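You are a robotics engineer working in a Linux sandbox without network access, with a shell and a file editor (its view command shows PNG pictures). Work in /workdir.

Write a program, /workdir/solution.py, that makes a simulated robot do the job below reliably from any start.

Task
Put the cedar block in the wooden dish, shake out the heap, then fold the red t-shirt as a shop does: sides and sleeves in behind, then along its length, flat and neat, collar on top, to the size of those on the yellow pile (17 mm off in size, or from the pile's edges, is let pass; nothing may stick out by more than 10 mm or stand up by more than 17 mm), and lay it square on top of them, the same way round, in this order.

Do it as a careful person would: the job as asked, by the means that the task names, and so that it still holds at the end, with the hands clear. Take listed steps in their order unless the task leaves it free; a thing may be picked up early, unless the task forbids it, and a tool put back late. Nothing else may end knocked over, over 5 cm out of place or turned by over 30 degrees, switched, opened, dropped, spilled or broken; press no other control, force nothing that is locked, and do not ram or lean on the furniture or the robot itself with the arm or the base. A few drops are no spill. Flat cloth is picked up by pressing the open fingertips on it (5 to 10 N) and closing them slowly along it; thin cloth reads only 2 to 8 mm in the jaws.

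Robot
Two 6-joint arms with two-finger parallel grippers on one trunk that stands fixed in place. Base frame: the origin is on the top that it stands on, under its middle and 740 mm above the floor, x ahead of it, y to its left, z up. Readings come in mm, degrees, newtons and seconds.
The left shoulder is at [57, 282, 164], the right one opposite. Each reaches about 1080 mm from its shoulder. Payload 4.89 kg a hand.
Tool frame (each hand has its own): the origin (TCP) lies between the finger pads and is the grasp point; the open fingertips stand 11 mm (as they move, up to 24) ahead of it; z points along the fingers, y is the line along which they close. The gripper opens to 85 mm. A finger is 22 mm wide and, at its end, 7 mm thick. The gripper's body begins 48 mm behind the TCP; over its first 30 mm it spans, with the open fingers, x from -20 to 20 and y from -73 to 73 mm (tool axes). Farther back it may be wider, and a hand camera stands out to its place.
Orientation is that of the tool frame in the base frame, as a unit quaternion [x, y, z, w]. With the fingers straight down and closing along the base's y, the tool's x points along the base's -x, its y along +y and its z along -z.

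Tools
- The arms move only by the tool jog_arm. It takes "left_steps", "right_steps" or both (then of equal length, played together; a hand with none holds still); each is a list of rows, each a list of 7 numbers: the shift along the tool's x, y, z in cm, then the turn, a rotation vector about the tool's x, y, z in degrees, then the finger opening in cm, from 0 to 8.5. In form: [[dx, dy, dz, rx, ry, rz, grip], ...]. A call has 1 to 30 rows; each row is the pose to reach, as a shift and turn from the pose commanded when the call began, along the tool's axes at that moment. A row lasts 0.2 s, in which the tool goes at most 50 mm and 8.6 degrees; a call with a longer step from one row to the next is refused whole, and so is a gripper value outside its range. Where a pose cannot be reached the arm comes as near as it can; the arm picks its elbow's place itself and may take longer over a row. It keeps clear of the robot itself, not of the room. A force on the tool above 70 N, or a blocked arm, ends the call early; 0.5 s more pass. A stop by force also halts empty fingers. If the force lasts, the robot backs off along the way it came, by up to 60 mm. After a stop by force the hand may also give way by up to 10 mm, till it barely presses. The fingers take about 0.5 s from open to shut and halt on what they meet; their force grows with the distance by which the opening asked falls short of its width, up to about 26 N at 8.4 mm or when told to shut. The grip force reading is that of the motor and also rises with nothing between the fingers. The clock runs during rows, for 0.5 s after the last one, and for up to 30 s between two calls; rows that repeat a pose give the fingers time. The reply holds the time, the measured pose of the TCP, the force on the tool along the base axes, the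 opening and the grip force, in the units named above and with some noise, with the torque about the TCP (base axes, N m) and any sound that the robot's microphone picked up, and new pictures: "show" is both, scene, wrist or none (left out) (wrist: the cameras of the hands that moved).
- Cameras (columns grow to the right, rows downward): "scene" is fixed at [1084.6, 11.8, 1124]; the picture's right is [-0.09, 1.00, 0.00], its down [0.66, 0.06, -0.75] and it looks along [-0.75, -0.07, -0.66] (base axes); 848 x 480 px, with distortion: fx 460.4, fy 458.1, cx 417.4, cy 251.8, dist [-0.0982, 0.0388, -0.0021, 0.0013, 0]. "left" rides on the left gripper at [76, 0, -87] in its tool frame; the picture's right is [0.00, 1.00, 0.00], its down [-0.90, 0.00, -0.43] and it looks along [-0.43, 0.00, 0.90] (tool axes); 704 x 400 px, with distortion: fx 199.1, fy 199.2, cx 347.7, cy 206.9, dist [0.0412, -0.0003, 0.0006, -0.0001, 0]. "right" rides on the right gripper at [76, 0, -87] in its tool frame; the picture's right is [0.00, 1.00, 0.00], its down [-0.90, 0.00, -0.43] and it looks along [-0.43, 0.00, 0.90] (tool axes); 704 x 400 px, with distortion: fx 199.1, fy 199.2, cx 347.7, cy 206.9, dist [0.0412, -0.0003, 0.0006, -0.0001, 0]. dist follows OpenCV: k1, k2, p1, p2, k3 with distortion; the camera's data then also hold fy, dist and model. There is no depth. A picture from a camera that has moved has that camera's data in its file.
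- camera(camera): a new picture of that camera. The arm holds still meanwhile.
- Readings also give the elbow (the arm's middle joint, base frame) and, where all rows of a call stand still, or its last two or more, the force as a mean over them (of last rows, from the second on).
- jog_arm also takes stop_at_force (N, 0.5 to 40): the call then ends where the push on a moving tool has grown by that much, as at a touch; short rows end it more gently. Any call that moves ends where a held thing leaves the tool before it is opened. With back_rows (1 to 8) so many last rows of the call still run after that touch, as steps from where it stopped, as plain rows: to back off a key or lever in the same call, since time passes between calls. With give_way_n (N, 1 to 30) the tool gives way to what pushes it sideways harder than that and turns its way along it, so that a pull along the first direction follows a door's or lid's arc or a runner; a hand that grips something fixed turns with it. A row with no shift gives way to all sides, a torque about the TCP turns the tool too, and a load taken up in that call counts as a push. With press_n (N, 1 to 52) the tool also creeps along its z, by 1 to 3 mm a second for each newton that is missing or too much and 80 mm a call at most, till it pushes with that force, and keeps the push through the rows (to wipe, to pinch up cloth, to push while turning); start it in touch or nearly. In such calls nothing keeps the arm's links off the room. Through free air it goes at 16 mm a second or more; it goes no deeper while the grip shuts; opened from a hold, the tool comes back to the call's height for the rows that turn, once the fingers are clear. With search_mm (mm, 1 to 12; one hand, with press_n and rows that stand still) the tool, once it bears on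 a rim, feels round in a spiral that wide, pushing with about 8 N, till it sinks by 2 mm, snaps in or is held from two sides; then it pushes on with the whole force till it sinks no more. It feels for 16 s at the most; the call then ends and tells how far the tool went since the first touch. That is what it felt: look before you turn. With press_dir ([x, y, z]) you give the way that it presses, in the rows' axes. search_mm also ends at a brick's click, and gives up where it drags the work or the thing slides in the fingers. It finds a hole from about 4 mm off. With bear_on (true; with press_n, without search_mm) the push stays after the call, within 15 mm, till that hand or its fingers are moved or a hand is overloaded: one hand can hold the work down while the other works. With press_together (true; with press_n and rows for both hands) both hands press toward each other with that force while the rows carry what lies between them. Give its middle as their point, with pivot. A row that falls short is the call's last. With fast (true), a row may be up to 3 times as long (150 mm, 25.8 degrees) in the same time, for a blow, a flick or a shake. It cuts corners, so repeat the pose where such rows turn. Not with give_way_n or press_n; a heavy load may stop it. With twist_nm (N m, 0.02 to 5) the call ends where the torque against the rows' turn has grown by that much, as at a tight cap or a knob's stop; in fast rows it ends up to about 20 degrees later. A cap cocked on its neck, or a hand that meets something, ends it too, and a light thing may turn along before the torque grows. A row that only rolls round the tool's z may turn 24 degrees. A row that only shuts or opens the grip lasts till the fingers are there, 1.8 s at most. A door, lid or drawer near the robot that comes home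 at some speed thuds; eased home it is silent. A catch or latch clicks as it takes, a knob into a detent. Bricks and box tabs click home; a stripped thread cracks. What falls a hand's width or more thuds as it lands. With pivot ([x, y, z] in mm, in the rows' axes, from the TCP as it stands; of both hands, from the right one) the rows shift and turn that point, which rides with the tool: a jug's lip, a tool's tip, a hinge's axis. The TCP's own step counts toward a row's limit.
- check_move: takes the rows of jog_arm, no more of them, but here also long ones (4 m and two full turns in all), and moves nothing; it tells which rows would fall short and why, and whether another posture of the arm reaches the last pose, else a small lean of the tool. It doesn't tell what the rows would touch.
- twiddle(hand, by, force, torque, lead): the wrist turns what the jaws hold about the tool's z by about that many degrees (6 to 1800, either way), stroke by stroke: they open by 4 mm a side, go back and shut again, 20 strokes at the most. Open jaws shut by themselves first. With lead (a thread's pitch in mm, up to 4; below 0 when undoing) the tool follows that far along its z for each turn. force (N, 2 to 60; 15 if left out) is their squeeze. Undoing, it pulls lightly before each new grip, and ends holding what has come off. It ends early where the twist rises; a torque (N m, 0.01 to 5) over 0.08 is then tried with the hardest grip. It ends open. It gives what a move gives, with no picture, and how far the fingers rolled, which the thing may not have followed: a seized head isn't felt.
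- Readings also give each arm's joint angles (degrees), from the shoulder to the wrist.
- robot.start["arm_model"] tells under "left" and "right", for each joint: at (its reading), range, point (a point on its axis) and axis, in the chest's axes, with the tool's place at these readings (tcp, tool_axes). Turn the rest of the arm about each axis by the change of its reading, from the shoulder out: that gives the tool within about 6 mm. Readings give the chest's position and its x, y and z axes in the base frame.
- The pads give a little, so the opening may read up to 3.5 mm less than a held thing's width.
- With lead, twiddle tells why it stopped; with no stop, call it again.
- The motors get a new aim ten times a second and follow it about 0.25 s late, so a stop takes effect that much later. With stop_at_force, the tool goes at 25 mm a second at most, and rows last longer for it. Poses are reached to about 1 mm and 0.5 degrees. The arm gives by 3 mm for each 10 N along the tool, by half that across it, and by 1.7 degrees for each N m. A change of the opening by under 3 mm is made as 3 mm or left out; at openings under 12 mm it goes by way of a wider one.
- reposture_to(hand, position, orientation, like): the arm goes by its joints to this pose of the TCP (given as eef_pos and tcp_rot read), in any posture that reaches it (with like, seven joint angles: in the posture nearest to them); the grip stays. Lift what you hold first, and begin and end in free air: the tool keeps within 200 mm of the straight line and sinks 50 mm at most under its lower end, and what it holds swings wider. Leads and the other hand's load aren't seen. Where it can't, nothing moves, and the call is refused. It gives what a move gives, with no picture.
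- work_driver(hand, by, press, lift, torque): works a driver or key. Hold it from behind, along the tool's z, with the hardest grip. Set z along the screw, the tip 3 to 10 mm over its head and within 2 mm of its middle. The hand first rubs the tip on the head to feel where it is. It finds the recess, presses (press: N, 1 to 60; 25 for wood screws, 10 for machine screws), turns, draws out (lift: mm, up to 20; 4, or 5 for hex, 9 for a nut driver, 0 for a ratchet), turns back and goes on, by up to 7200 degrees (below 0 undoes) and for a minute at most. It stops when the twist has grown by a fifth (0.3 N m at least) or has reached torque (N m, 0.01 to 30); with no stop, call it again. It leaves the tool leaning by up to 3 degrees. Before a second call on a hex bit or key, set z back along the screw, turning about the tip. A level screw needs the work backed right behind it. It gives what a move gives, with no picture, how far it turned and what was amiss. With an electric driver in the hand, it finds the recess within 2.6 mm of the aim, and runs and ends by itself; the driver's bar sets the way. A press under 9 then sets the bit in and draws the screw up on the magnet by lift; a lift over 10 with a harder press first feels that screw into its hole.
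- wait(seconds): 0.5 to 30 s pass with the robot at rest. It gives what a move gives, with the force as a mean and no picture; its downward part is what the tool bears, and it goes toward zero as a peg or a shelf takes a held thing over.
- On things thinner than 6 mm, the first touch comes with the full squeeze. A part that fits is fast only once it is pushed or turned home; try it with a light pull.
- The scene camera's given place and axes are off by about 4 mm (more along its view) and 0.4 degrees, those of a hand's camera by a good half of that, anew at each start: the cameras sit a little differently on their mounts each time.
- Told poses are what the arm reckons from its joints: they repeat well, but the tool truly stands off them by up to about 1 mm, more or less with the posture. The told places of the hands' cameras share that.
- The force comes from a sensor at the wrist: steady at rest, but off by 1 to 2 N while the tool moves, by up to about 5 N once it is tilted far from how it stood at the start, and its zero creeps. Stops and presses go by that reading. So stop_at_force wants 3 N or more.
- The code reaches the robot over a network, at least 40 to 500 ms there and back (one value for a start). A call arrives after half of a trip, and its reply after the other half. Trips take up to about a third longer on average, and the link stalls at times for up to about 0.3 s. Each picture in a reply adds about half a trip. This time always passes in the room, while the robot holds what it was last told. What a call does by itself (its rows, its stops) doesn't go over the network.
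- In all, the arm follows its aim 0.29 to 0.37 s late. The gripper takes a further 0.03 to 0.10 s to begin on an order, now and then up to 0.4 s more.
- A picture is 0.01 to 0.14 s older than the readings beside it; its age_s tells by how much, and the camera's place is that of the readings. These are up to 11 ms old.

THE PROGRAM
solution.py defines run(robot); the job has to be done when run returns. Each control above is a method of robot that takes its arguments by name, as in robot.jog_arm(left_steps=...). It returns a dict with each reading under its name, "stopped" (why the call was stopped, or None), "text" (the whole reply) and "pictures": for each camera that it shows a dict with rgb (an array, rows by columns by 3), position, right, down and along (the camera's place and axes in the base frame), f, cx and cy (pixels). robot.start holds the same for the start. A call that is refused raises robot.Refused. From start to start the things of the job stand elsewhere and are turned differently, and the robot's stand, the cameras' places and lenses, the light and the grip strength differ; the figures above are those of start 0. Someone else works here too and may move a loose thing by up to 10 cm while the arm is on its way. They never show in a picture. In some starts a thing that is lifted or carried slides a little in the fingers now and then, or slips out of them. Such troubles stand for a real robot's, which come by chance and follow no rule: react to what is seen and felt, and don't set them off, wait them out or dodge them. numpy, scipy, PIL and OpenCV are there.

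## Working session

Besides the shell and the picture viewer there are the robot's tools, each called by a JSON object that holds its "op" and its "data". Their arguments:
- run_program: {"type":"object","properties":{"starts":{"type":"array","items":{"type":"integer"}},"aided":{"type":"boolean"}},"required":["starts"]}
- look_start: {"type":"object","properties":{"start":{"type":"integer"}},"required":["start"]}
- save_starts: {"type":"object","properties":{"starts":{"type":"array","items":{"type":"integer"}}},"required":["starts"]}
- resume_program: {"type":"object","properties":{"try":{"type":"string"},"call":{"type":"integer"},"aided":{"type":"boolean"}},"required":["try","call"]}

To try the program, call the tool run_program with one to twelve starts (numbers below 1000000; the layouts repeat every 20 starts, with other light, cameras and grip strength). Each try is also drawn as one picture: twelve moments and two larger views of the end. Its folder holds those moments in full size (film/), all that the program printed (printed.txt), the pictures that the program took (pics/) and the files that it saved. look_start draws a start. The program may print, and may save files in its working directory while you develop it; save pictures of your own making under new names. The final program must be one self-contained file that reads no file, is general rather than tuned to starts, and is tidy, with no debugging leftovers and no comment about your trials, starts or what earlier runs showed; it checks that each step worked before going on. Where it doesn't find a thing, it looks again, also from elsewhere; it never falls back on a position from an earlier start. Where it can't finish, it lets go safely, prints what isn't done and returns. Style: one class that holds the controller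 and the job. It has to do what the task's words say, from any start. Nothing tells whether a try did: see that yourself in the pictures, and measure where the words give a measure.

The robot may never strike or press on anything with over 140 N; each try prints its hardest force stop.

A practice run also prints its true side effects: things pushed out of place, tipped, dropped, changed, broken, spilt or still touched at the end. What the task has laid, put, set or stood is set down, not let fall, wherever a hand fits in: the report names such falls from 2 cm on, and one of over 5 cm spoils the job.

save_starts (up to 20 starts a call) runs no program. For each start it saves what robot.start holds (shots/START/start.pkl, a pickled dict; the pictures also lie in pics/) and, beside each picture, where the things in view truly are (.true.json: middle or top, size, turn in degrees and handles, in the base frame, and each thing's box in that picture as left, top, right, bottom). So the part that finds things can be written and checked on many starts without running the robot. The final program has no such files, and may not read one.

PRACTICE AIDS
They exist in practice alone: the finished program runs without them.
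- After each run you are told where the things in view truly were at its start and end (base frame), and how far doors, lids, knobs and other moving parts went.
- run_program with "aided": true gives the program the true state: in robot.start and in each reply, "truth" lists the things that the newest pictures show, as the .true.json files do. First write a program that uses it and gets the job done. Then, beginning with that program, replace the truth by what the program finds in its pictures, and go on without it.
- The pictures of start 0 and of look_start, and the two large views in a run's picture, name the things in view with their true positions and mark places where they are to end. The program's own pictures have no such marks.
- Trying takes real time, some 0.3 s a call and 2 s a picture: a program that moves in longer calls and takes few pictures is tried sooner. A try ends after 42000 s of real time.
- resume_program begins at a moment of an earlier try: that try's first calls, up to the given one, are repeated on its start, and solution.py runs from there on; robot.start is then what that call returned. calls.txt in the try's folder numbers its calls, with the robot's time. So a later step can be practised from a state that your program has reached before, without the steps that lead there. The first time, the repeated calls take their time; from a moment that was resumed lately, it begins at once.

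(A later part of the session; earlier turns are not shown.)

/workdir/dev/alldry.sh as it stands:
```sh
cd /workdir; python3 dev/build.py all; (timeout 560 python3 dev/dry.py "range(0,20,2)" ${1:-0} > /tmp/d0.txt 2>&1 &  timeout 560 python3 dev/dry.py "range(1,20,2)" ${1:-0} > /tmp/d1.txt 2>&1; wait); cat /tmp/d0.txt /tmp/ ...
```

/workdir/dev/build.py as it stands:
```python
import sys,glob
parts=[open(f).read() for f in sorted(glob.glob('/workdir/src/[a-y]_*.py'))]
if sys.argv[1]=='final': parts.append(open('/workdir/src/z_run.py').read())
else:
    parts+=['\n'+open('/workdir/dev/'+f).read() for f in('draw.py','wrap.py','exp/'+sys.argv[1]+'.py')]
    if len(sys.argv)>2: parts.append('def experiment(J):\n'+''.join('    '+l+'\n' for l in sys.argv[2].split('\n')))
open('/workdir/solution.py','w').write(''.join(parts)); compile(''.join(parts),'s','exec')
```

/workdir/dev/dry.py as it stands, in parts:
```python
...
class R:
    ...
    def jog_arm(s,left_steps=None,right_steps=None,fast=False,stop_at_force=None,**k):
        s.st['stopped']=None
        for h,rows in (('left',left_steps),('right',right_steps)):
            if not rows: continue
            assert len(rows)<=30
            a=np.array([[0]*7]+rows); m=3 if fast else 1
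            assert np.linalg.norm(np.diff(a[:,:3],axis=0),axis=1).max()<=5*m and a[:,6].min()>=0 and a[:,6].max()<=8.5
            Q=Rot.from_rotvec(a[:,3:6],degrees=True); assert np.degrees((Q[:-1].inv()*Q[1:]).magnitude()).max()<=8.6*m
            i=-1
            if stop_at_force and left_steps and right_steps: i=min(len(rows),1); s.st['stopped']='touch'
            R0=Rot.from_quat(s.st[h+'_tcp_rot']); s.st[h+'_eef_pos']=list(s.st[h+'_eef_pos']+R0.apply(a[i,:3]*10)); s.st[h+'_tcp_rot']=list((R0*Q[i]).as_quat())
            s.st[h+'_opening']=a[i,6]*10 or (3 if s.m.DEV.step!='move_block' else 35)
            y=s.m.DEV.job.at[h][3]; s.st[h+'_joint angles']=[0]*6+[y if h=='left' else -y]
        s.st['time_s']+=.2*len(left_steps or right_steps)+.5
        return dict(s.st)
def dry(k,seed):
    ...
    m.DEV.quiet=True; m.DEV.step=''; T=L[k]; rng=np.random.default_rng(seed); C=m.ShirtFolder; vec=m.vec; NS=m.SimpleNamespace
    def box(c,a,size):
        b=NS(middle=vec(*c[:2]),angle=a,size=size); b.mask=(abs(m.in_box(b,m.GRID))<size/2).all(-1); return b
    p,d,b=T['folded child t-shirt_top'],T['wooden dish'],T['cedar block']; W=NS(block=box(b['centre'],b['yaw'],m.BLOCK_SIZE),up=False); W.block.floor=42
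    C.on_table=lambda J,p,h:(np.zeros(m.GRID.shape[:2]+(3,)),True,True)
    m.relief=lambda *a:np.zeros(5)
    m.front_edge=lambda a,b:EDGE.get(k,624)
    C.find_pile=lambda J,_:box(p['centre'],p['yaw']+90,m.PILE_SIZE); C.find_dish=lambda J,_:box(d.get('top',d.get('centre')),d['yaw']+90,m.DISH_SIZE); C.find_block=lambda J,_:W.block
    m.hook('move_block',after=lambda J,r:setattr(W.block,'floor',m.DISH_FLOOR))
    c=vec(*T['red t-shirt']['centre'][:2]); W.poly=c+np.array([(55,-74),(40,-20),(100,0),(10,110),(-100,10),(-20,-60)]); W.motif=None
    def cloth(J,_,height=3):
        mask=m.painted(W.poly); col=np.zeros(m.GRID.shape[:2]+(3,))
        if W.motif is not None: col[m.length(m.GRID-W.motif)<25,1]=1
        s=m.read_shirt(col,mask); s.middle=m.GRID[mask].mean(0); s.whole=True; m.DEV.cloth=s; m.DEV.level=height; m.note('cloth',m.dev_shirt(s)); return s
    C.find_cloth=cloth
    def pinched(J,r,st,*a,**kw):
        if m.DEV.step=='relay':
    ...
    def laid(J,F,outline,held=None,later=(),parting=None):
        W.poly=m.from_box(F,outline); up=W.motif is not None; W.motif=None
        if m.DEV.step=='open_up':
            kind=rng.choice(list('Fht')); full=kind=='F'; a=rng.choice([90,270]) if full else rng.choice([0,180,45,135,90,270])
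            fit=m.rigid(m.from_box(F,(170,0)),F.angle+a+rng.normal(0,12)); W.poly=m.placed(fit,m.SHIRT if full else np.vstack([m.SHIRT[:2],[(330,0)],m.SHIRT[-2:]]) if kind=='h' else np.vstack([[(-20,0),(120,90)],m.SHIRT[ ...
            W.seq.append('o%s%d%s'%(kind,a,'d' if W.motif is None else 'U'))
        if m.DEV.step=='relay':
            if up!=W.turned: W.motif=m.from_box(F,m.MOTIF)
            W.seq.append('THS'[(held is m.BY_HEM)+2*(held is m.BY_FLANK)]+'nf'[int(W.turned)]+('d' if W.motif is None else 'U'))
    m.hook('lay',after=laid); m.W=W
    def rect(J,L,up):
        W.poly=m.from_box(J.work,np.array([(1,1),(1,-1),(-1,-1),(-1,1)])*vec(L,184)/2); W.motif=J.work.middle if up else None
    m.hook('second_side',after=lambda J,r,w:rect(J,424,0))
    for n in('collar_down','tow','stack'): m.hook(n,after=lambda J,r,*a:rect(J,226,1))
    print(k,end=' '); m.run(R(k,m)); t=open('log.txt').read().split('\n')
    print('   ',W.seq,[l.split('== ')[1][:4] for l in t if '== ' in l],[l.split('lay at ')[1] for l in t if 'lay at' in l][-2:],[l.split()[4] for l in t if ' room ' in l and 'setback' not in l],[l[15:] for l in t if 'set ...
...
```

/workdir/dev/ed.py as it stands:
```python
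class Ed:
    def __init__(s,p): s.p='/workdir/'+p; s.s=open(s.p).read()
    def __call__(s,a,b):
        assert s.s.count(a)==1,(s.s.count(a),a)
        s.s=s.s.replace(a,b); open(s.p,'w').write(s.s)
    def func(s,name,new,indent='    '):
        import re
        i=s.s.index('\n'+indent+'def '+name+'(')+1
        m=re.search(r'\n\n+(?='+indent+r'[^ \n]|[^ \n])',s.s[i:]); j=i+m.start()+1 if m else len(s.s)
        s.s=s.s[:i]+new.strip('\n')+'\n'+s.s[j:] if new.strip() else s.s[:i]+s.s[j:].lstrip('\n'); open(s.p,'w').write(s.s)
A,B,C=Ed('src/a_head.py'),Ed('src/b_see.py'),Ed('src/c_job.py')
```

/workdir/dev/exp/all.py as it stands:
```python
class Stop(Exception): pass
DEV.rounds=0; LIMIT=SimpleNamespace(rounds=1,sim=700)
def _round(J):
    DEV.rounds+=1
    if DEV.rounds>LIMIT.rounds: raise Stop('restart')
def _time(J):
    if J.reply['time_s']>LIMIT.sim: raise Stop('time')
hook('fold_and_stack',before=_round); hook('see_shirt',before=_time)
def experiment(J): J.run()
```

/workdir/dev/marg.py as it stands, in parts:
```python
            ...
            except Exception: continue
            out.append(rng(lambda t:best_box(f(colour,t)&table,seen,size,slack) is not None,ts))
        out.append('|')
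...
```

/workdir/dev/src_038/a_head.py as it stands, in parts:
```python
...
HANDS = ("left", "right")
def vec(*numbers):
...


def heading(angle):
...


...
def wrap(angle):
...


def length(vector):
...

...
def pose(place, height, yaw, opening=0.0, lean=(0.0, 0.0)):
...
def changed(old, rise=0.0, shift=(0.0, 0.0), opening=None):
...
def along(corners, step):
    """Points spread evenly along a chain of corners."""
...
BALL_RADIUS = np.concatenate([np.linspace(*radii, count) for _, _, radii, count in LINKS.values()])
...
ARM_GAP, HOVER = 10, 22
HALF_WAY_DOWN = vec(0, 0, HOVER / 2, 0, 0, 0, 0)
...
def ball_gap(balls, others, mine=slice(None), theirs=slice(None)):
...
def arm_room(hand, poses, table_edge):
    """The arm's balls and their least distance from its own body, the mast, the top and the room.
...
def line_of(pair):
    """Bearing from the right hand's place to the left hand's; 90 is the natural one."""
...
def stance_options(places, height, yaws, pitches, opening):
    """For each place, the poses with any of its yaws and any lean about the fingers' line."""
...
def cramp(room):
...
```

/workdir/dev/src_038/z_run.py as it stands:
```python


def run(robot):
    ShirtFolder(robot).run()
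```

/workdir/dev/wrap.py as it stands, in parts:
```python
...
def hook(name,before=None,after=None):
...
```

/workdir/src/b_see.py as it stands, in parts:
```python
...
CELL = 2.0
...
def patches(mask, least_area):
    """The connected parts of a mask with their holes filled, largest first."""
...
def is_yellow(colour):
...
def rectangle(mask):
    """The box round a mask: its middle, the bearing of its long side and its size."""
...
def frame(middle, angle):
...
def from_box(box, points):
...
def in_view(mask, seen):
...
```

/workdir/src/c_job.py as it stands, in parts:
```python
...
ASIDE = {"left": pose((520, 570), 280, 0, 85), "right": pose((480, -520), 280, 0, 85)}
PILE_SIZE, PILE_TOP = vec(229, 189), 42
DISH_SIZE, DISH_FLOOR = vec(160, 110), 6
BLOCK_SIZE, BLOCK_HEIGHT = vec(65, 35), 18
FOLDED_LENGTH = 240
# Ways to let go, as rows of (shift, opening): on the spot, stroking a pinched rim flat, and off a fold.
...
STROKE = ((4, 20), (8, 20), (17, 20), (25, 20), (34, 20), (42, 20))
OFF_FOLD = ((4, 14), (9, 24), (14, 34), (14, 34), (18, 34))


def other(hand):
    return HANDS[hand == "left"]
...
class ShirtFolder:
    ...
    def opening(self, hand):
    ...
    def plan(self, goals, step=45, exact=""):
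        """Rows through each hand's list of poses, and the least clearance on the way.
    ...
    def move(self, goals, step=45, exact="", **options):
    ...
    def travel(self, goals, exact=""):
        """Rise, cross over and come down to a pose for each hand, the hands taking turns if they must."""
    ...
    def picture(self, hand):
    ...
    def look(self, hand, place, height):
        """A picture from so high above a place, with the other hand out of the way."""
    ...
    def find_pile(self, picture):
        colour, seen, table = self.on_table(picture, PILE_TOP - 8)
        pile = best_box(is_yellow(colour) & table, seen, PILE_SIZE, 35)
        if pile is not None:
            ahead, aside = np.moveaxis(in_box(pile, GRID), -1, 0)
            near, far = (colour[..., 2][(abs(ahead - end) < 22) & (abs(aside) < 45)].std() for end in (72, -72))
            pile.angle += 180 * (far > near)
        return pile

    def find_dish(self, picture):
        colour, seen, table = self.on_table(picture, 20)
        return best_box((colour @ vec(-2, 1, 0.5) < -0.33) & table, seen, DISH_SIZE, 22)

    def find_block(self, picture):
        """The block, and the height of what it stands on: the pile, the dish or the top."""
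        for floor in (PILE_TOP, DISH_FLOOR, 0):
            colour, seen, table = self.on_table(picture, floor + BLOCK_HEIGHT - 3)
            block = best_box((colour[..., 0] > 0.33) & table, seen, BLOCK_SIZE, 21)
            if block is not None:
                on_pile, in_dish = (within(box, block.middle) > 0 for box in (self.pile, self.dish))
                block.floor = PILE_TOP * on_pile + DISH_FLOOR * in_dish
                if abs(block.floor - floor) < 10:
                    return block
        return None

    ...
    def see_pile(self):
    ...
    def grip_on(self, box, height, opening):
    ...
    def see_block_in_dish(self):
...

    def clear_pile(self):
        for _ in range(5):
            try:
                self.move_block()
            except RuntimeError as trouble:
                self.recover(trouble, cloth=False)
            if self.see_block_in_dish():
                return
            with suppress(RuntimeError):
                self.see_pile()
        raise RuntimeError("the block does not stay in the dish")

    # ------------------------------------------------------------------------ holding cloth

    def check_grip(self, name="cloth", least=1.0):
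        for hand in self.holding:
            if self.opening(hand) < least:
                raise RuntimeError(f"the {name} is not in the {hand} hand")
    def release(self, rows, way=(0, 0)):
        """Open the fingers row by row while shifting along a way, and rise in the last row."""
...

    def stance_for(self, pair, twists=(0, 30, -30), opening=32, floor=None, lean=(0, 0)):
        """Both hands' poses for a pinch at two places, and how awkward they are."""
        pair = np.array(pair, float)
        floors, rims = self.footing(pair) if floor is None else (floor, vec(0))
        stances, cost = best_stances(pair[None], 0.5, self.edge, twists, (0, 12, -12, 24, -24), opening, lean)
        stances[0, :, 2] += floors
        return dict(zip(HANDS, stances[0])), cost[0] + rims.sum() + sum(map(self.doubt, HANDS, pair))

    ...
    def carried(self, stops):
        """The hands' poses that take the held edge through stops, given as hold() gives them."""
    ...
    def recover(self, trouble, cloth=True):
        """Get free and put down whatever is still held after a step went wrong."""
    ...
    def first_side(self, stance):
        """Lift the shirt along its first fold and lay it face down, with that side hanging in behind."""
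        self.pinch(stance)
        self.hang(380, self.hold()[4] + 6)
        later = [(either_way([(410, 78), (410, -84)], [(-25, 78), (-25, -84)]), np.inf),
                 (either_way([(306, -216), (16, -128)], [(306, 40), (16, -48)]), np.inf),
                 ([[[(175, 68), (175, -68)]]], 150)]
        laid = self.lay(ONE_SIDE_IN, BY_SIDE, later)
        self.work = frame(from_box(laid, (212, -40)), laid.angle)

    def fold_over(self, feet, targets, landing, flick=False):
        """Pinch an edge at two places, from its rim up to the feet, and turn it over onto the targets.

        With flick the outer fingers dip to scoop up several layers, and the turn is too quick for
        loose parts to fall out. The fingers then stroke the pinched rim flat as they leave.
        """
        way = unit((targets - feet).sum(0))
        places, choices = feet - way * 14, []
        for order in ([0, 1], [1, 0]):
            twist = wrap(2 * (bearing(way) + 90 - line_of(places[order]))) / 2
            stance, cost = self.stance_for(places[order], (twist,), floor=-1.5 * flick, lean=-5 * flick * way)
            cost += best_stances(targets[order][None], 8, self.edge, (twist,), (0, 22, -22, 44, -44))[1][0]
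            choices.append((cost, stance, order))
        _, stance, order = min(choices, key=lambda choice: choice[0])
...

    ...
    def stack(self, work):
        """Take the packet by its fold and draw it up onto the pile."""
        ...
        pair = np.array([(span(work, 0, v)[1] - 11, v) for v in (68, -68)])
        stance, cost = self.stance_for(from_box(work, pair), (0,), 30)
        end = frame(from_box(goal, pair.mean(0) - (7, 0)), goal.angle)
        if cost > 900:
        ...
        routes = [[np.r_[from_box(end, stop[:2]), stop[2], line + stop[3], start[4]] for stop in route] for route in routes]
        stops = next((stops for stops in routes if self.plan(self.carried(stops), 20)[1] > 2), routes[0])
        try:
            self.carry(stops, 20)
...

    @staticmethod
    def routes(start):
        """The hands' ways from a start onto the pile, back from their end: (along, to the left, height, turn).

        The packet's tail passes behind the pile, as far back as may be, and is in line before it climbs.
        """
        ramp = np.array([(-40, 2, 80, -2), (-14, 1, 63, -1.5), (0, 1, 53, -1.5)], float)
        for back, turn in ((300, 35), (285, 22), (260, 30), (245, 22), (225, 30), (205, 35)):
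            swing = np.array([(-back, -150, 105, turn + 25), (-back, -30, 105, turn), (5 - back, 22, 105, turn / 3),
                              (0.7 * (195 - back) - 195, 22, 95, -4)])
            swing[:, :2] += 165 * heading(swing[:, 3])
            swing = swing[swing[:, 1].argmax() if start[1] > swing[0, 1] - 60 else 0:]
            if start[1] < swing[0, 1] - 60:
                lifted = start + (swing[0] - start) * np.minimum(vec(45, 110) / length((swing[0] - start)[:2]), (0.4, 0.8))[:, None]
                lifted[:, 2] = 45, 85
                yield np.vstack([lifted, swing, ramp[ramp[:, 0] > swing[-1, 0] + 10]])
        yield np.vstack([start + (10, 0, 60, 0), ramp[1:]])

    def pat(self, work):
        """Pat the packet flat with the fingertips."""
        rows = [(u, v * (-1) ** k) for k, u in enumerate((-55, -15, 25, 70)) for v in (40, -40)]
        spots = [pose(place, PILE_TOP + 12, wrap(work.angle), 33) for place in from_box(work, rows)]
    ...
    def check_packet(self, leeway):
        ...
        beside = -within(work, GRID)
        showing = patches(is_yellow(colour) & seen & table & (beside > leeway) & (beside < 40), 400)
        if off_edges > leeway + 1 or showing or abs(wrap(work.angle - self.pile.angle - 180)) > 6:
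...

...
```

```bash
cd /workdir; cat > /tmp/e.py <<'E'
exec(open('/workdir/dev/ed.py').read())
B.func('best_box','''
def best_box(likeness, levels, seen, size, slack):
    """A well-filled box of about the given size, wholly in view, at the first level of likeness that gives one."""
    for level in levels:
        boxes = [rectangle(patch) for patch in patches((likeness > level) & seen, 0.4 * size.prod())]
        boxes = [box for box in boxes if (abs(box.size - size) < slack).all() and in_view(box.mask, seen)
                 and box.mask.sum() * CELL ** 2 > 0.75 * box.size.prod()]
        if boxes:
            return min(boxes, key=lambda box: length(box.size - size))
    return None
''','')
B.func('is_yellow','''
def yellowness(colour):
    return colour @ vec(-2, 1, 0.15)
''','')
C('best_box(is_yellow(colour) & table, seen, PILE_SIZE, 35)','best_box(yellowness(colour) * table, (0.19, 0.12), seen, PILE_SIZE, 35)')
C('best_box((colour @ vec(-2, 1, 0.5) < -0.33) & table, seen, DISH_SIZE, 22)','best_box(colour @ vec(2, -1, -0.5) * table, (0.31, 0.24, 0.42), seen, DISH_SIZE, 22)')
C('best_box((colour[..., 0] > 0.33) & table, seen, BLOCK_SIZE, 21)','best_box(colour[..., 0] * table, (0.33, 0.26, 0.42), seen, BLOCK_SIZE, 21)')
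C('patches(is_yellow(colour) & seen','patches((yellowness(colour) > 0.19) & seen')
C.func('search','''
    def search(self, name, find, hand, places, height):
        """Look for a thing from above one place or several, then from around there."""
        for shift in ((0, 0, 0), (-70, 70, 40), (-70, -90, 40), (50, 0, 70)):
            for place in np.atleast_2d(places):
                found = find(self.look(hand, place + shift[:2], height + shift[2]))
                if found is not None:
                    return found
        raise RuntimeError(f"the {name} is not to be seen")
''')
C.func('move_block','''
    def take_block(self, near):
        places = [near, *np.linspace(self.dish.middle, self.pile.middle, 4)]
        block = self.search("block", self.find_block, "right", places, 260)
        for _ in range(4):
            grip = self.grip_on(block, block.floor + 5, 60)
            self.travel({"left": ASIDE["left"], "right": changed(grip, 60)}, "end")
            before, block = block, self.find_block(self.picture("right")) or block
            if length(block.middle - before.middle) < 15:
                break
        grip = self.grip_on(block, block.floor + 5, 60)
        self.travel({"right": changed(grip, 30)}, "end")
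        self.move({"right": [grip]}, 12, "all", stop_at_force=8)
        self.move({"right": [changed(self.at["right"], opening=0)]}, exact="all")
        self.holding = ("right",)
        self.check_grip("block", 12)

    def put_block(self):
        """Look at the dish from beside it, come in low and set the block down by touch."""
        for _ in range(4):
            down = self.grip_on(self.dish, DISH_FLOOR, 0)
            beside = 60 * heading(down[3]) + 130 * heading(down[3] + 90)
            self.travel({"right": changed(down, 170, beside)})
            self.check_grip("block", 12)
            before, self.dish = self.dish, self.find_dish(self.picture("right")) or self.dish
            if length(self.dish.middle - before.middle) > 20:
                continue
            down = self.grip_on(self.dish, DISH_FLOOR, 0)
            self.move({"right": [changed(down, 45, 0.7 * beside), changed(down, 45), changed(down, 30)]}, 30, "end")
            self.move({"right": [changed(down, -2)]}, 4, "all", stop_at_force=4)
            if self.at["right"][2] < DISH_FLOOR + 16:
                return self.release([(0, self.opening("right") + 14)] * 3)
        raise RuntimeError("the block does not go into the dish")
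''')
C.func('clear_pile','''
    def clear_pile(self):
        place = self.pile.middle
        for _ in range(6):
            try:
                self.take_block(place)
                self.put_block()
                place = self.dish.middle
            except RuntimeError as trouble:
                place = self.at["right"][:2]
                self.recover(trouble, cloth=False)
            if self.see_block_in_dish():
                return
            with suppress(RuntimeError):
                self.see_pile()
        raise RuntimeError("the block does not stay in the dish")
''')
C.func('routes','''
    def routes(start):
        """The hands' ways from a start onto the pile, as seen from their end: (along, to the left, height, turn).

        The packet's tail passes behind the pile, as far back as may be, and is in line before it climbs.
        The hands are at their highest then, so that it does not drag the top shirt along.
        """
        for back, turn in ((300, 35), (285, 22), (260, 30), (245, 22), (225, 30), (205, 35)):
            swing = np.array([(-back, -150, 105, turn + 25), (-back, -30, 105, turn),
                              (5 - back, 22, 105, turn / 3), (-58 - 0.7 * back, 22, 120, -4)])
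            swing[:, :2] += 165 * heading(swing[:, 3])
            if start[1] > swing[0, 1] - 60:
                swing = swing[swing[:, 1].argmax():]
            if start[1] < swing[0, 1] - 60:
                shares = np.minimum(vec(45, 110) / length(swing[0, :2] - start[:2]), (0.4, 0.8))
                lifted = start + np.outer(shares, swing[0] - start)
                lifted[:, 2] = 45, 85
                yield np.vstack([lifted, swing, ONTO_PILE[ONTO_PILE[:, 0] > swing[-1, 0] + 10]])
        yield np.vstack([start + (10, 0, 60, 0), ONTO_PILE[2:]])
''')
C('''OFF_FOLD = ((4, 14), (9, 24), (14, 34), (14, 34), (18, 34))
''','''OFF_FOLD = ((4, 14), (9, 24), (14, 34), (14, 34), (18, 34))
# The last stops of the hands on their way onto the pile: (along, to the left, height, turn).
ONTO_PILE = np.array([(-74, 5, 136, -3), (-36, 2, 112, -2), (-7, 1, 74, -1.5), (1, 1, 62, -1.5), (0, 1, 54, -1.5)])
''')
C('pair.mean(0) - (7, 0)','pair.mean(0) - (5, 0)')
C('FOLDED_LENGTH = 240','FOLDED_LENGTH = 245')
C('[(-25, 78), (-25, -84)]','[(-35, 78), (-35, -84)]')
for p in('dev/wrap.py','dev/dry.py','dev/lg.py'):
    s=open(p).read(); s=s.replace("hook('move_block',after","hook('put_block',after").replace('move_block','take_block'); open(p,'w').write(s)
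E
python3 /tmp/e.py; sh dev/alldry.sh 4 | cut -c1-170; grep -h route /tmp/dry*/log.txt | cut -c22-250 | tr -d ' '
```

```text
0 ok 255 5	    [ot180d oF90U TnU] [take draw open open rela firs seco coll stac] [[153 -62 90] [282 -132 102]] [] [ done]
2 ok 223 5	    [ot180U TnU] [take draw open rela firs seco coll stac] [[153 -62 90] [294 -143 96]] [] [ done]
4 ok 222 5	    [ot180U TnU] [take draw open rela firs seco coll stac] [[153 -61 90] [294 -155 96]] [] [ done]
6 ok 237 4	    [ot0d TfU] [take draw open rela firs seco coll stac tow stac] [[83 -85 72] [189 -213 108]] [] [ done]
8 ok 301 6	    [oh135U Hfd SfU TnU] [take draw open rela rela rela firs seco coll stac tow stac] [[141 -50 84] [282 -155 102]] [] [ done]
10 ok 251 5	    [oh45d ot45d TfU] [take draw open open rela firs seco coll stac] [[83 9 96] [177 -97 108]] [] [ done]
12 ok 234 4	    [ot90U TnU] [take draw open rela firs seco coll stac tow stac] [[153 -62 90] [282 -143 102]] [] [ done]
14 ok 300 8	    [ot45d TfU] [take draw open rela firs seco coll stac stac stac stac tow stac] [[118 -62 90] [224 -120 108]] [-2.8 -15.6 -2.8 -15.6 -2.8 -15.6] [ setback: 
16 ok 316 7	    [oh0U oh135d HfU SnU TnU] [take draw open open rela rela rela firs seco coll stac] [[153 -62 90] [270 -96 102]] [] [ done]
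18 ok 286 6	    [oh180U Hfd SfU TnU] [take draw open rela rela rela firs seco coll stac] [[153 -62 90] [282 -132 102]] [] [ done]
1 ok 302 6	    [oh90U Hfd SfU TnU] [take draw open rela rela rela firs seco coll stac tow stac] [[212 -237 114] [224 -249 120]] [] [ done]
3 ok 290 7	    [oh180U HnU SnU TnU] [take draw open rela rela rela firs seco coll stac] [[153 -62 90] [281 -132 102]] [] [ done]
5 ok 314 6	    [oh270d oh270U HnU SnU TnU] [take draw open open rela rela rela firs seco coll stac] [[153 -62 90] [294 -143 96]] [] [ done]
7 ok 266 5	    [oF90d SfU TnU] [take draw open rela rela firs seco coll stac tow stac] [[153 -62 84] [235 -260 126]] [] [ done]
9 ok 224 4	    [oF90U TnU] [take draw open rela firs seco coll stac] [[153 -62 90] [281 -132 102]] [] [ done]
11 ok 253 5	    [oF90d SfU TnU] [take draw open rela rela firs seco coll stac] [[153 -62 90] [281 -132 102]] [] [ done]
13 ok 238 4	    [oF90U TnU] [take draw open rela firs seco coll stac tow stac] [[106 -62 72] [212 -237 120]] [] [ done]
15 ok 269 5	    [oh90d SfU TnU] [take draw open rela rela firs seco coll stac tow stac] [[95 -85 78] [212 -237 120]] [] [ done]
17 ok 226 4	    [oF270d TfU] [take draw open rela firs seco coll stac] [[153 -62 90] [270 -97 102]] [] [ done]
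19 ok 234 4	    [ot270U TnU] [take draw open rela firs seco coll stac tow stac] [[95 -62 66] [189 -272 120]] [] [ done]
[382,-173,0,192,136][[379,-128,45,187],[375,-63,85,179],[352,276,105,140],[417,337,105,115],[446,323,105,91],[468,273,120,76],[496,263,136,77],[533,253,112,78],[561,247,74,78],[569,246,
[362,-74,0,172,136][[349,-31,45,168],[331,31,85,163],[299,138,105,155],[345,214,105,130],[377,207,105,107],[411,165,120,91],[441,162,136,92],[479,162,112,93],[508,164,74,94],[516,165,62
[281,-128,0,198,136][[281,-83,45,193],[281,-18,85,187],[281,281,105,158],[297,352,105,133],[307,368,105,118],[330,342,120,107],[360,344,112,109],[387,354,74,109],[395,357,62,109],[394,35
[380,-173,0,192,136][[375,-128,45,188],[367,-64,85,182],[330,242,105,153],[379,316,105,128],[411,308,105,104],[443,265,120,89],[473,261,136,90],[511,260,112,91],[540,261,74,91],[548,261,
[396,6,0,176,136][[382,49,45,172],[362,111,85,166],[327,218,105,156],[372,295,105,131],[405,289,105,108],[439,248,120,92],[469,245,136,93],[507,246,112,94],[536,248,74,95],[544,249,62,
[314,-43,0,180,136][[317,2,45,170],[321,67,85,157],[329,179,105,133],[400,232,105,108],[427,214,105,85],[443,163,120,69],[469,149,136,70],[505,135,112,71],[532,125,74,72],[540,123,62,7
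[328,-150,0,198,136][[315,-107,45,193],[296,-45,85,185],[194,289,105,141],[257,352,105,116],[287,338,105,93],[309,289,120,77],[338,279,136,78],[375,270,112,79],[403,265,74,80],[411,263,
[328,-150,0,198,136][[315,-107,45,193],[296,-45,85,185],[194,289,105,141],[257,352,105,116],[287,338,105,93],[309,289,120,77],[338,279,136,78],[375,270,112,79],[403,265,74,80],[411,263,
[328,-150,0,198,136][[315,-107,45,193],[296,-45,85,185],[194,289,105,141],[257,352,105,116],[287,338,105,93],[309,289,120,77],[338,279,136,78],[375,270,112,79],[403,265,74,80],[411,263,
[213,68,0,208,136][[227,111,45,190],[247,173,85,163],[274,254,105,128],[323,308,105,103],[341,317,105,89],[347,283,120,77],[374,270,112,79],[402,265,74,80],[410,263,62,80],[409,264,54,
[290,-33,0,187,136][[275,10,45,181],[252,71,85,172],[214,176,105,158],[256,255,105,133],[288,250,105,110],[324,210,120,94],[354,208,136,95],[392,211,112,96],[421,214,74,96],[429,215,62,
[370,-137,0,192,136][[363,-92,45,187],[352,-28,85,181],[299,287,105,149],[352,358,105,124],[384,348,105,100],[413,303,120,85],[442,297,136,86],[480,293,112,87],[509,291,74,87],[517,291,
[370,-139,0,192,136][[363,-94,45,186],[352,-30,85,178],[294,328,105,133],[365,381,105,108],[392,363,105,84],[408,312,120,69],[435,298,136,70],[470,284,112,71],[497,274,74,71],[505,272,6
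[382,-173,0,192,136][[377,-128,45,190],[369,-64,85,188],[332,241,105,178],[345,329,105,153],[377,335,105,129],[424,310,120,114],[453,319,136,115],[488,334,112,116],[514,347,74,116],[521,
[349,-117,0,172,136][[335,-74,45,169],[314,-12,85,164],[279,93,105,157],[323,170,105,132],[355,165,105,108],[390,124,120,93],[420,122,136,94],[458,124,112,95],[487,126,74,95],[495,127,6
[390,-195,0,187,136][[384,-150,45,183],[375,-86,85,178],[334,216,105,154],[383,290,105,129],[415,282,105,105],[447,239,120,90],[477,235,136,91],[515,234,112,92],[544,235,74,92],[552,235,
[380,-173,0,192,136][[377,-128,45,188],[372,-63,85,183],[348,244,105,160],[387,324,105,135],[420,320,105,111],[457,281,120,96],[487,281,136,97],[525,285,112,98],[554,289,74,98],[561,290,
[390,-207,0,187,136][[380,-163,45,183],[367,-99,85,177],[301,207,105,150],[355,278,105,125],[387,268,105,101],[416,223,120,86],[445,217,136,87],[483,213,112,88],[512,211,74,88],[520,211,
[390,-195,0,187,136][[391,-150,45,182],[393,-85,85,174],[402,199,105,141],[439,262,105,116],[454,274,105,101],[479,243,120,90],[499,238,136,91],[537,237,112,92],[566,238,74,92],[574,238,
[351,-17,0,164,136][[320,15,45,168],[275,62,85,174],[200,140,105,183],[205,229,105,158],[237,239,105,135],[286,217,120,119],[314,229,136,120],[348,247,112,121],[372,262,74,122],[379,266,
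[398,-45,0,171,136][[389,-1,45,166],[376,62,85,160],[354,173,105,149],[408,244,105,124],[440,234,105,100],[469,189,120,85],[498,183,136,86],[536,179,112,87],[565,177,74,87],[573,177,62,
[284,65,0,202,136][[304,105,45,180],[334,163,85,148],[371,236,105,108],[437,268,105,83],[456,270,105,68],[460,230,120,57],[474,216,136,58],[505,195,112,59],[530,179,74,59],[537,175,62,
[380,-173,0,192,136][[375,-128,45,190],[367,-64,85,186],[332,236,105,171],[356,321,105,146],[388,324,105,122],[432,293,120,107],[462,298,136,108],[498,309,112,109],[526,319,74,109],[533,
```

```bash
cd /workdir; sed -n '/== collar/,$p' /tmp/dry14/log.txt | cut -c1-260 | head -32
```

```text
 69   154     3 == collar_down
 72   163     3 pinched l[318, 125, -1, -162, -2, 5] o=3.0 F[0, 0, 0] r[174, 77, -1, 18, -13, 1] o=3.0 F[0, 0, 0]
 73   165     3 release l[454, -289, 16, -162, 0, 0] o=3.0 F[0, 0, 0] r[309, -337, 16, 18, 8, -8] o=3.0 F[0, 0, 0]
 77   173     3 cloth top0.62 hem0.11 ov0.41 w44 UP
 77   173     3 work packet UP {'middle': [357, -237], 'angle': 108.2, 'size': [231, 187]} R [-94, -94, -94, -94, -94, -94, -93, -93] L [94, 94, 94, 94, 94, 94, 93, 93]  None
 77   173     3 == stack
 81   182     4   room -2.8 {'left': [[260, -159, 14, 18, -11, -4, 30], [264, -172, 0, 18, -11, -4, 0]], 'right': [[389, -116, 14, 198, 11, 4, 30], [393, -129, 0, 198, 11, 4, 0]]}
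 82   185     4 pinched l[264, -172, 0, 18, -11, -4] o=3.0 F[0, 0, 0] r[393, -129, 0, 198, 11, 4] o=3.0 F[0, 0, 0]
 82   185     4 route [328, -150, 0, 198, 136] [[315, -107, 45, 193], [296, -45, 85, 185], [194, 289, 105, 141], [257, 352, 105, 116], [287, 338, 105, 93], [309, 289, 120, 77], [338, 279, 136, 78], [375, 270, 112, 79], [403, 265, 74, 80], [411, 263, 62, 80], [
 82   185     5    tight 29 61 [148, 296, 103, -35, 56, 6] [259, 219, 103, 145, 0, -26] -17.8 [[-18], [125]]
 82   185     5    tight 30 61 [145, 314, 104, -37, 56, 2] [253, 233, 104, 143, 0, -30] -17.0 [[-17], [122]]
 82   185     5    tight 31 61 [141, 332, 105, -39, 56, 0] [247, 247, 105, 141, 0, -30] -18.4 [[-18], [117]]
 82   185     5    tight 32 61 [155, 346, 105, -43, 56, 0] [254, 254, 105, 137, 0, -24] -6.7 [[-7], [111]]
 82   185     5    tight 33 61 [162, 353, 105, -45, 56, 0] [258, 257, 105, 135, 0, -20] -1.0 [[-1], [106]]
 82   185     5   room -15.6 {'left': [[260, -159, 12, 17, -14, 0, 0], [422, 330, 54, -100, 0, 0, 0]], 'right': [[390, -120, 12, 197, 8, 5, 0], [398, 197, 54, 80, 0, 0, 0]]}
 82   185     5 setback: the arms have no room for a move
 84   186     5 release l[239, -147, 10, 18, -11, -4] o=3.0 F[0, 0, 0] r[368, -104, 10, 198, 11, 4] o=3.0 F[0, 0, 0]
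 88   195     5 cloth top0.62 hem0.11 ov0.41 w44 UP
 88   195     5 work packet UP {'middle': [357, -237], 'angle': 108.2, 'size': [231, 187]} R [-94, -94, -94, -94, -94, -94, -93, -93] L [94, 94, 94, 94, 94, 94, 93, 93]  None
 88   195     5 == stack
 92   203     5   room -2.8 {'left': [[260, -159, 14, 18, -11, -4, 30], [264, -172, 0, 18, -11, -4, 0]], 'right': [[389, -116, 14, 198, 11, 4, 30], [393, -129, 0, 198, 11, 4, 0]]}
 93   206     5 pinched l[264, -172, 0, 18, -11, -4] o=3.0 F[0, 0, 0] r[393, -129, 0, 198, 11, 4] o=3.0 F[0, 0, 0]
 93   206     6 route [328, -150, 0, 198, 136] [[315, -107, 45, 193], [296, -45, 85, 185], [194, 289, 105, 141], [257, 352, 105, 116], [287, 338, 105, 93], [309, 289, 120, 77], [338, 279, 136, 78], [375, 270, 112, 79], [403, 265, 74, 80], [411, 263, 62, 80], [
 93   206     6    tight 29 61 [148, 296, 103, -35, 56, 6] [259, 219, 103, 145, 0, -26] -17.8 [[-18], [125]]
 93   206     6    tight 30 61 [145, 314, 104, -37, 56, 2] [253, 233, 104, 143, 0, -30] -17.0 [[-17], [122]]
 93   206     6    tight 31 61 [141, 332, 105, -39, 56, 0] [247, 247, 105, 141, 0, -30] -18.4 [[-18], [117]]
 93   206     6    tight 32 61 [155, 346, 105, -43, 56, 0] [254, 254, 105, 137, 0, -24] -6.7 [[-7], [111]]
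 93   206     6    tight 33 61 [162, 353, 105, -45, 56, 0] [258, 257, 105, 135, 0, -20] -1.0 [[-1], [106]]
 93   206     6   room -15.6 {'left': [[260, -159, 12, 17, -14, 0, 0], [422, 330, 54, -100, 0, 0, 0]], 'right': [[390, -120, 12, 197, 8, 5, 0], [398, 197, 54, 80, 0, 0, 0]]}
 93   206     6 setback: the arms have no room for a move
 95   208     6 release l[239, -147, 10, 18, -11, -4] o=3.0 F[0, 0, 0] r[368, -104, 10, 198, 11, 4] o=3.0 F[0, 0, 0]
 99   216     6 cloth top0.62 hem0.11 ov0.41 w44 UP
```

```bash
cd /workdir; cat > /tmp/e.py <<'E'
exec(open('/workdir/dev/ed.py').read())
A.func('best_stances','''
def best_stances(pairs, height, table_edge, twists, pitches, opening=32, lean=(0, 0), drift=None):
    """For pairs of places: both hands' poses, closing across the line between them, and their cost.

    With a drift, the poses also have to leave room for shifting by that much.
    """
    options = []
    for index, hand in enumerate(HANDS):
        yaws = line_of(pairs)[:, None] + vec(*twists) - 180 * (hand == "left")
        options.append(stance_options(pairs[:, index], height, yaws, vec(*pitches), opening))
        options[-1][..., 4:6] += lean
    liking = (np.minimum(abs(vec(*twists)), 30)[:, None] / 10 + vec(*pitches) ** 2 / 40).ravel()
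    total = 0
    for shift in [HALF_WAY_DOWN] if drift is None else [HALF_WAY_DOWN, pose(drift, 0, 0)]:
        balls, costs = [], []
        for hand, poses in zip(HANDS, options):
            shape, room = arm_room(hand, poses.reshape(-1, 7) + shift, table_edge)
            balls.append(shape.reshape(len(pairs), -1, len(BALL_RADIUS), 3))
            costs.append(cramp(room).reshape(len(pairs), -1) + liking)
        between = cramp(ball_gap(balls[0][:, :, None], balls[1][:, None]) - ARM_GAP)
        total = np.maximum(total, costs[0][:, :, None] + costs[1][:, None] + between)
    rows = np.arange(len(pairs))
    left, right = np.unravel_index(total.reshape(len(pairs), -1).argmin(1), total.shape[1:])
    return np.stack([options[0][rows, left], options[1][rows, right]], 1), total[rows, left, right]
''','')
C('def stance_for(self, pair, twists=(0, 30, -30), opening=32, floor=None, lean=(0, 0)):','def stance_for(self, pair, twists=(0, 30, -30), floor=None, **manner):')
C('(0, 12, -12, 24, -24), opening, lean)','(0, 12, -12, 24, -24), **manner)')
C('self.stance_for(places[order], (twist,), floor=-1.5 * flick, lean=-5 * flick * way)','self.stance_for(places[order], (twist,), -1.5 * flick, lean=-5 * flick * way, drift=10 * way)')
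C('self.stance_for(from_box(work, pair), (0,), 30)','self.stance_for(from_box(work, pair), (0,), opening=30, drift=-10 * heading(work.angle))')
C('''        stops = next((stops for stops in routes if self.plan(self.carried(stops), 20)[1] > 2), routes[0])
''','''        stops = max(routes, key=lambda stops: min(self.plan(self.carried(stops), 20)[1], 2))
''')
C('[[[(175, 68), (175, -68)]]]','[[[(168, 68), (168, -68)]]]')
p='/workdir/dev/dry.py'; s=open(p).read()
s=s.replace("        W.poly=m.from_box(F,outline);","        F.middle=F.middle+rng.normal(0,4,2); da=rng.normal(0,2); c=outline.mean(0); F=m.frame(m.from_box(F,c)-m.from_box(m.frame(0,F.angle+da),c),F.angle+da)\n        W.poly=m.from_box(F,outline);")
s=s.replace("    def rect(J,L,up):\n","    def rect(J,L,up):\n        J.work=m.frame(J.work.middle+rng.normal(0,3,2),J.work.angle+rng.normal(0,1 if m.length(J.work.middle-J.pile.middle)<50 else 2.5))\n").replace('rect(J,424,0)','rect(J,440,0)')
open(p,'w').write(s)
E
python3 /tmp/e.py; for s in 4 5 6 7 8 9; do sh dev/alldry.sh $s > /tmp/o$s.txt; grep -c tow /tmp/o$s.txt; grep -v '\[\] \[ done' /tmp/o$s.txt | sed 's/take.*firs//'; done
```

```text
9
6 ok 396 10	    [oh270d Hnd SfU TnU Sfd SfU TnU] [ seco coll stac tow stac] [[83 -85 72] [189 -213 108]] [-0.4] [ done]
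16 FAIL Stop(restart) 310 7	    [oh45U oh0U HnU SnU TnU] [ seco coll stac] [[153 -62 90] [270 -96 102]] [] [ setback: the shirt does not lie square on the pile]
5 ok 261 5	    [oh180U HnU TnU] [ seco coll stac] [[153 -50 90] [294 -143 96]] [-4.9] [ done]
7
12 ok 304 7	    [oh270U HnU SnU TnU] [ seco coll stac] [[165 -62 96] [294 -131 96]] [-8.5] [ setback: the arms have no room for a move  done]
18 ok 273 6	    [oF270d SfU TnU] [ seco coll stac] [[153 -62 90] [282 -120 102]] [-5.9] [ done]
10
18 ok 317 8	    [ot0U Tfd SfU TnU] [ seco coll stac] [[165 -50 90] [281 -132 102]] [-3.5 -10.7] [ setback: the arms have no room for a move  done]
11
15 ok 330 9	    [oh90U oF270d HfU SnU TnU] [ seco coll stac tow stac] [[107 -85 84] [212 -237 120]] [-7.4] [ setback: the arms have no room for a move  done
8
0 ok 272 5	    [oF270d SfU TnU] [ seco coll stac] [[153 -50 90] [282 -120 102]] [-1.9] [ done]
8 ok 327 7	    [oh180U HnU SnU TnU] [ seco coll stac tow stac] [[176 -61 84] [282 -155 102]] [-11.6] [ setback: the arms have no room for a move  done]
19 ok 237 4	    [oF270d TfU] [ seco coll stac tow stac] [[95 -62 72] [189 -272 120]] [-0.7] [ done]
9
```

```bash
cd /workdir; sed -i 's/rounds=1,sim=700/rounds=2,sim=600/' dev/exp/all.py; python3 dev/build.py all; python3 -m pyflakes solution.py 2>/dev/null | head
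```

```text
(no output)
```

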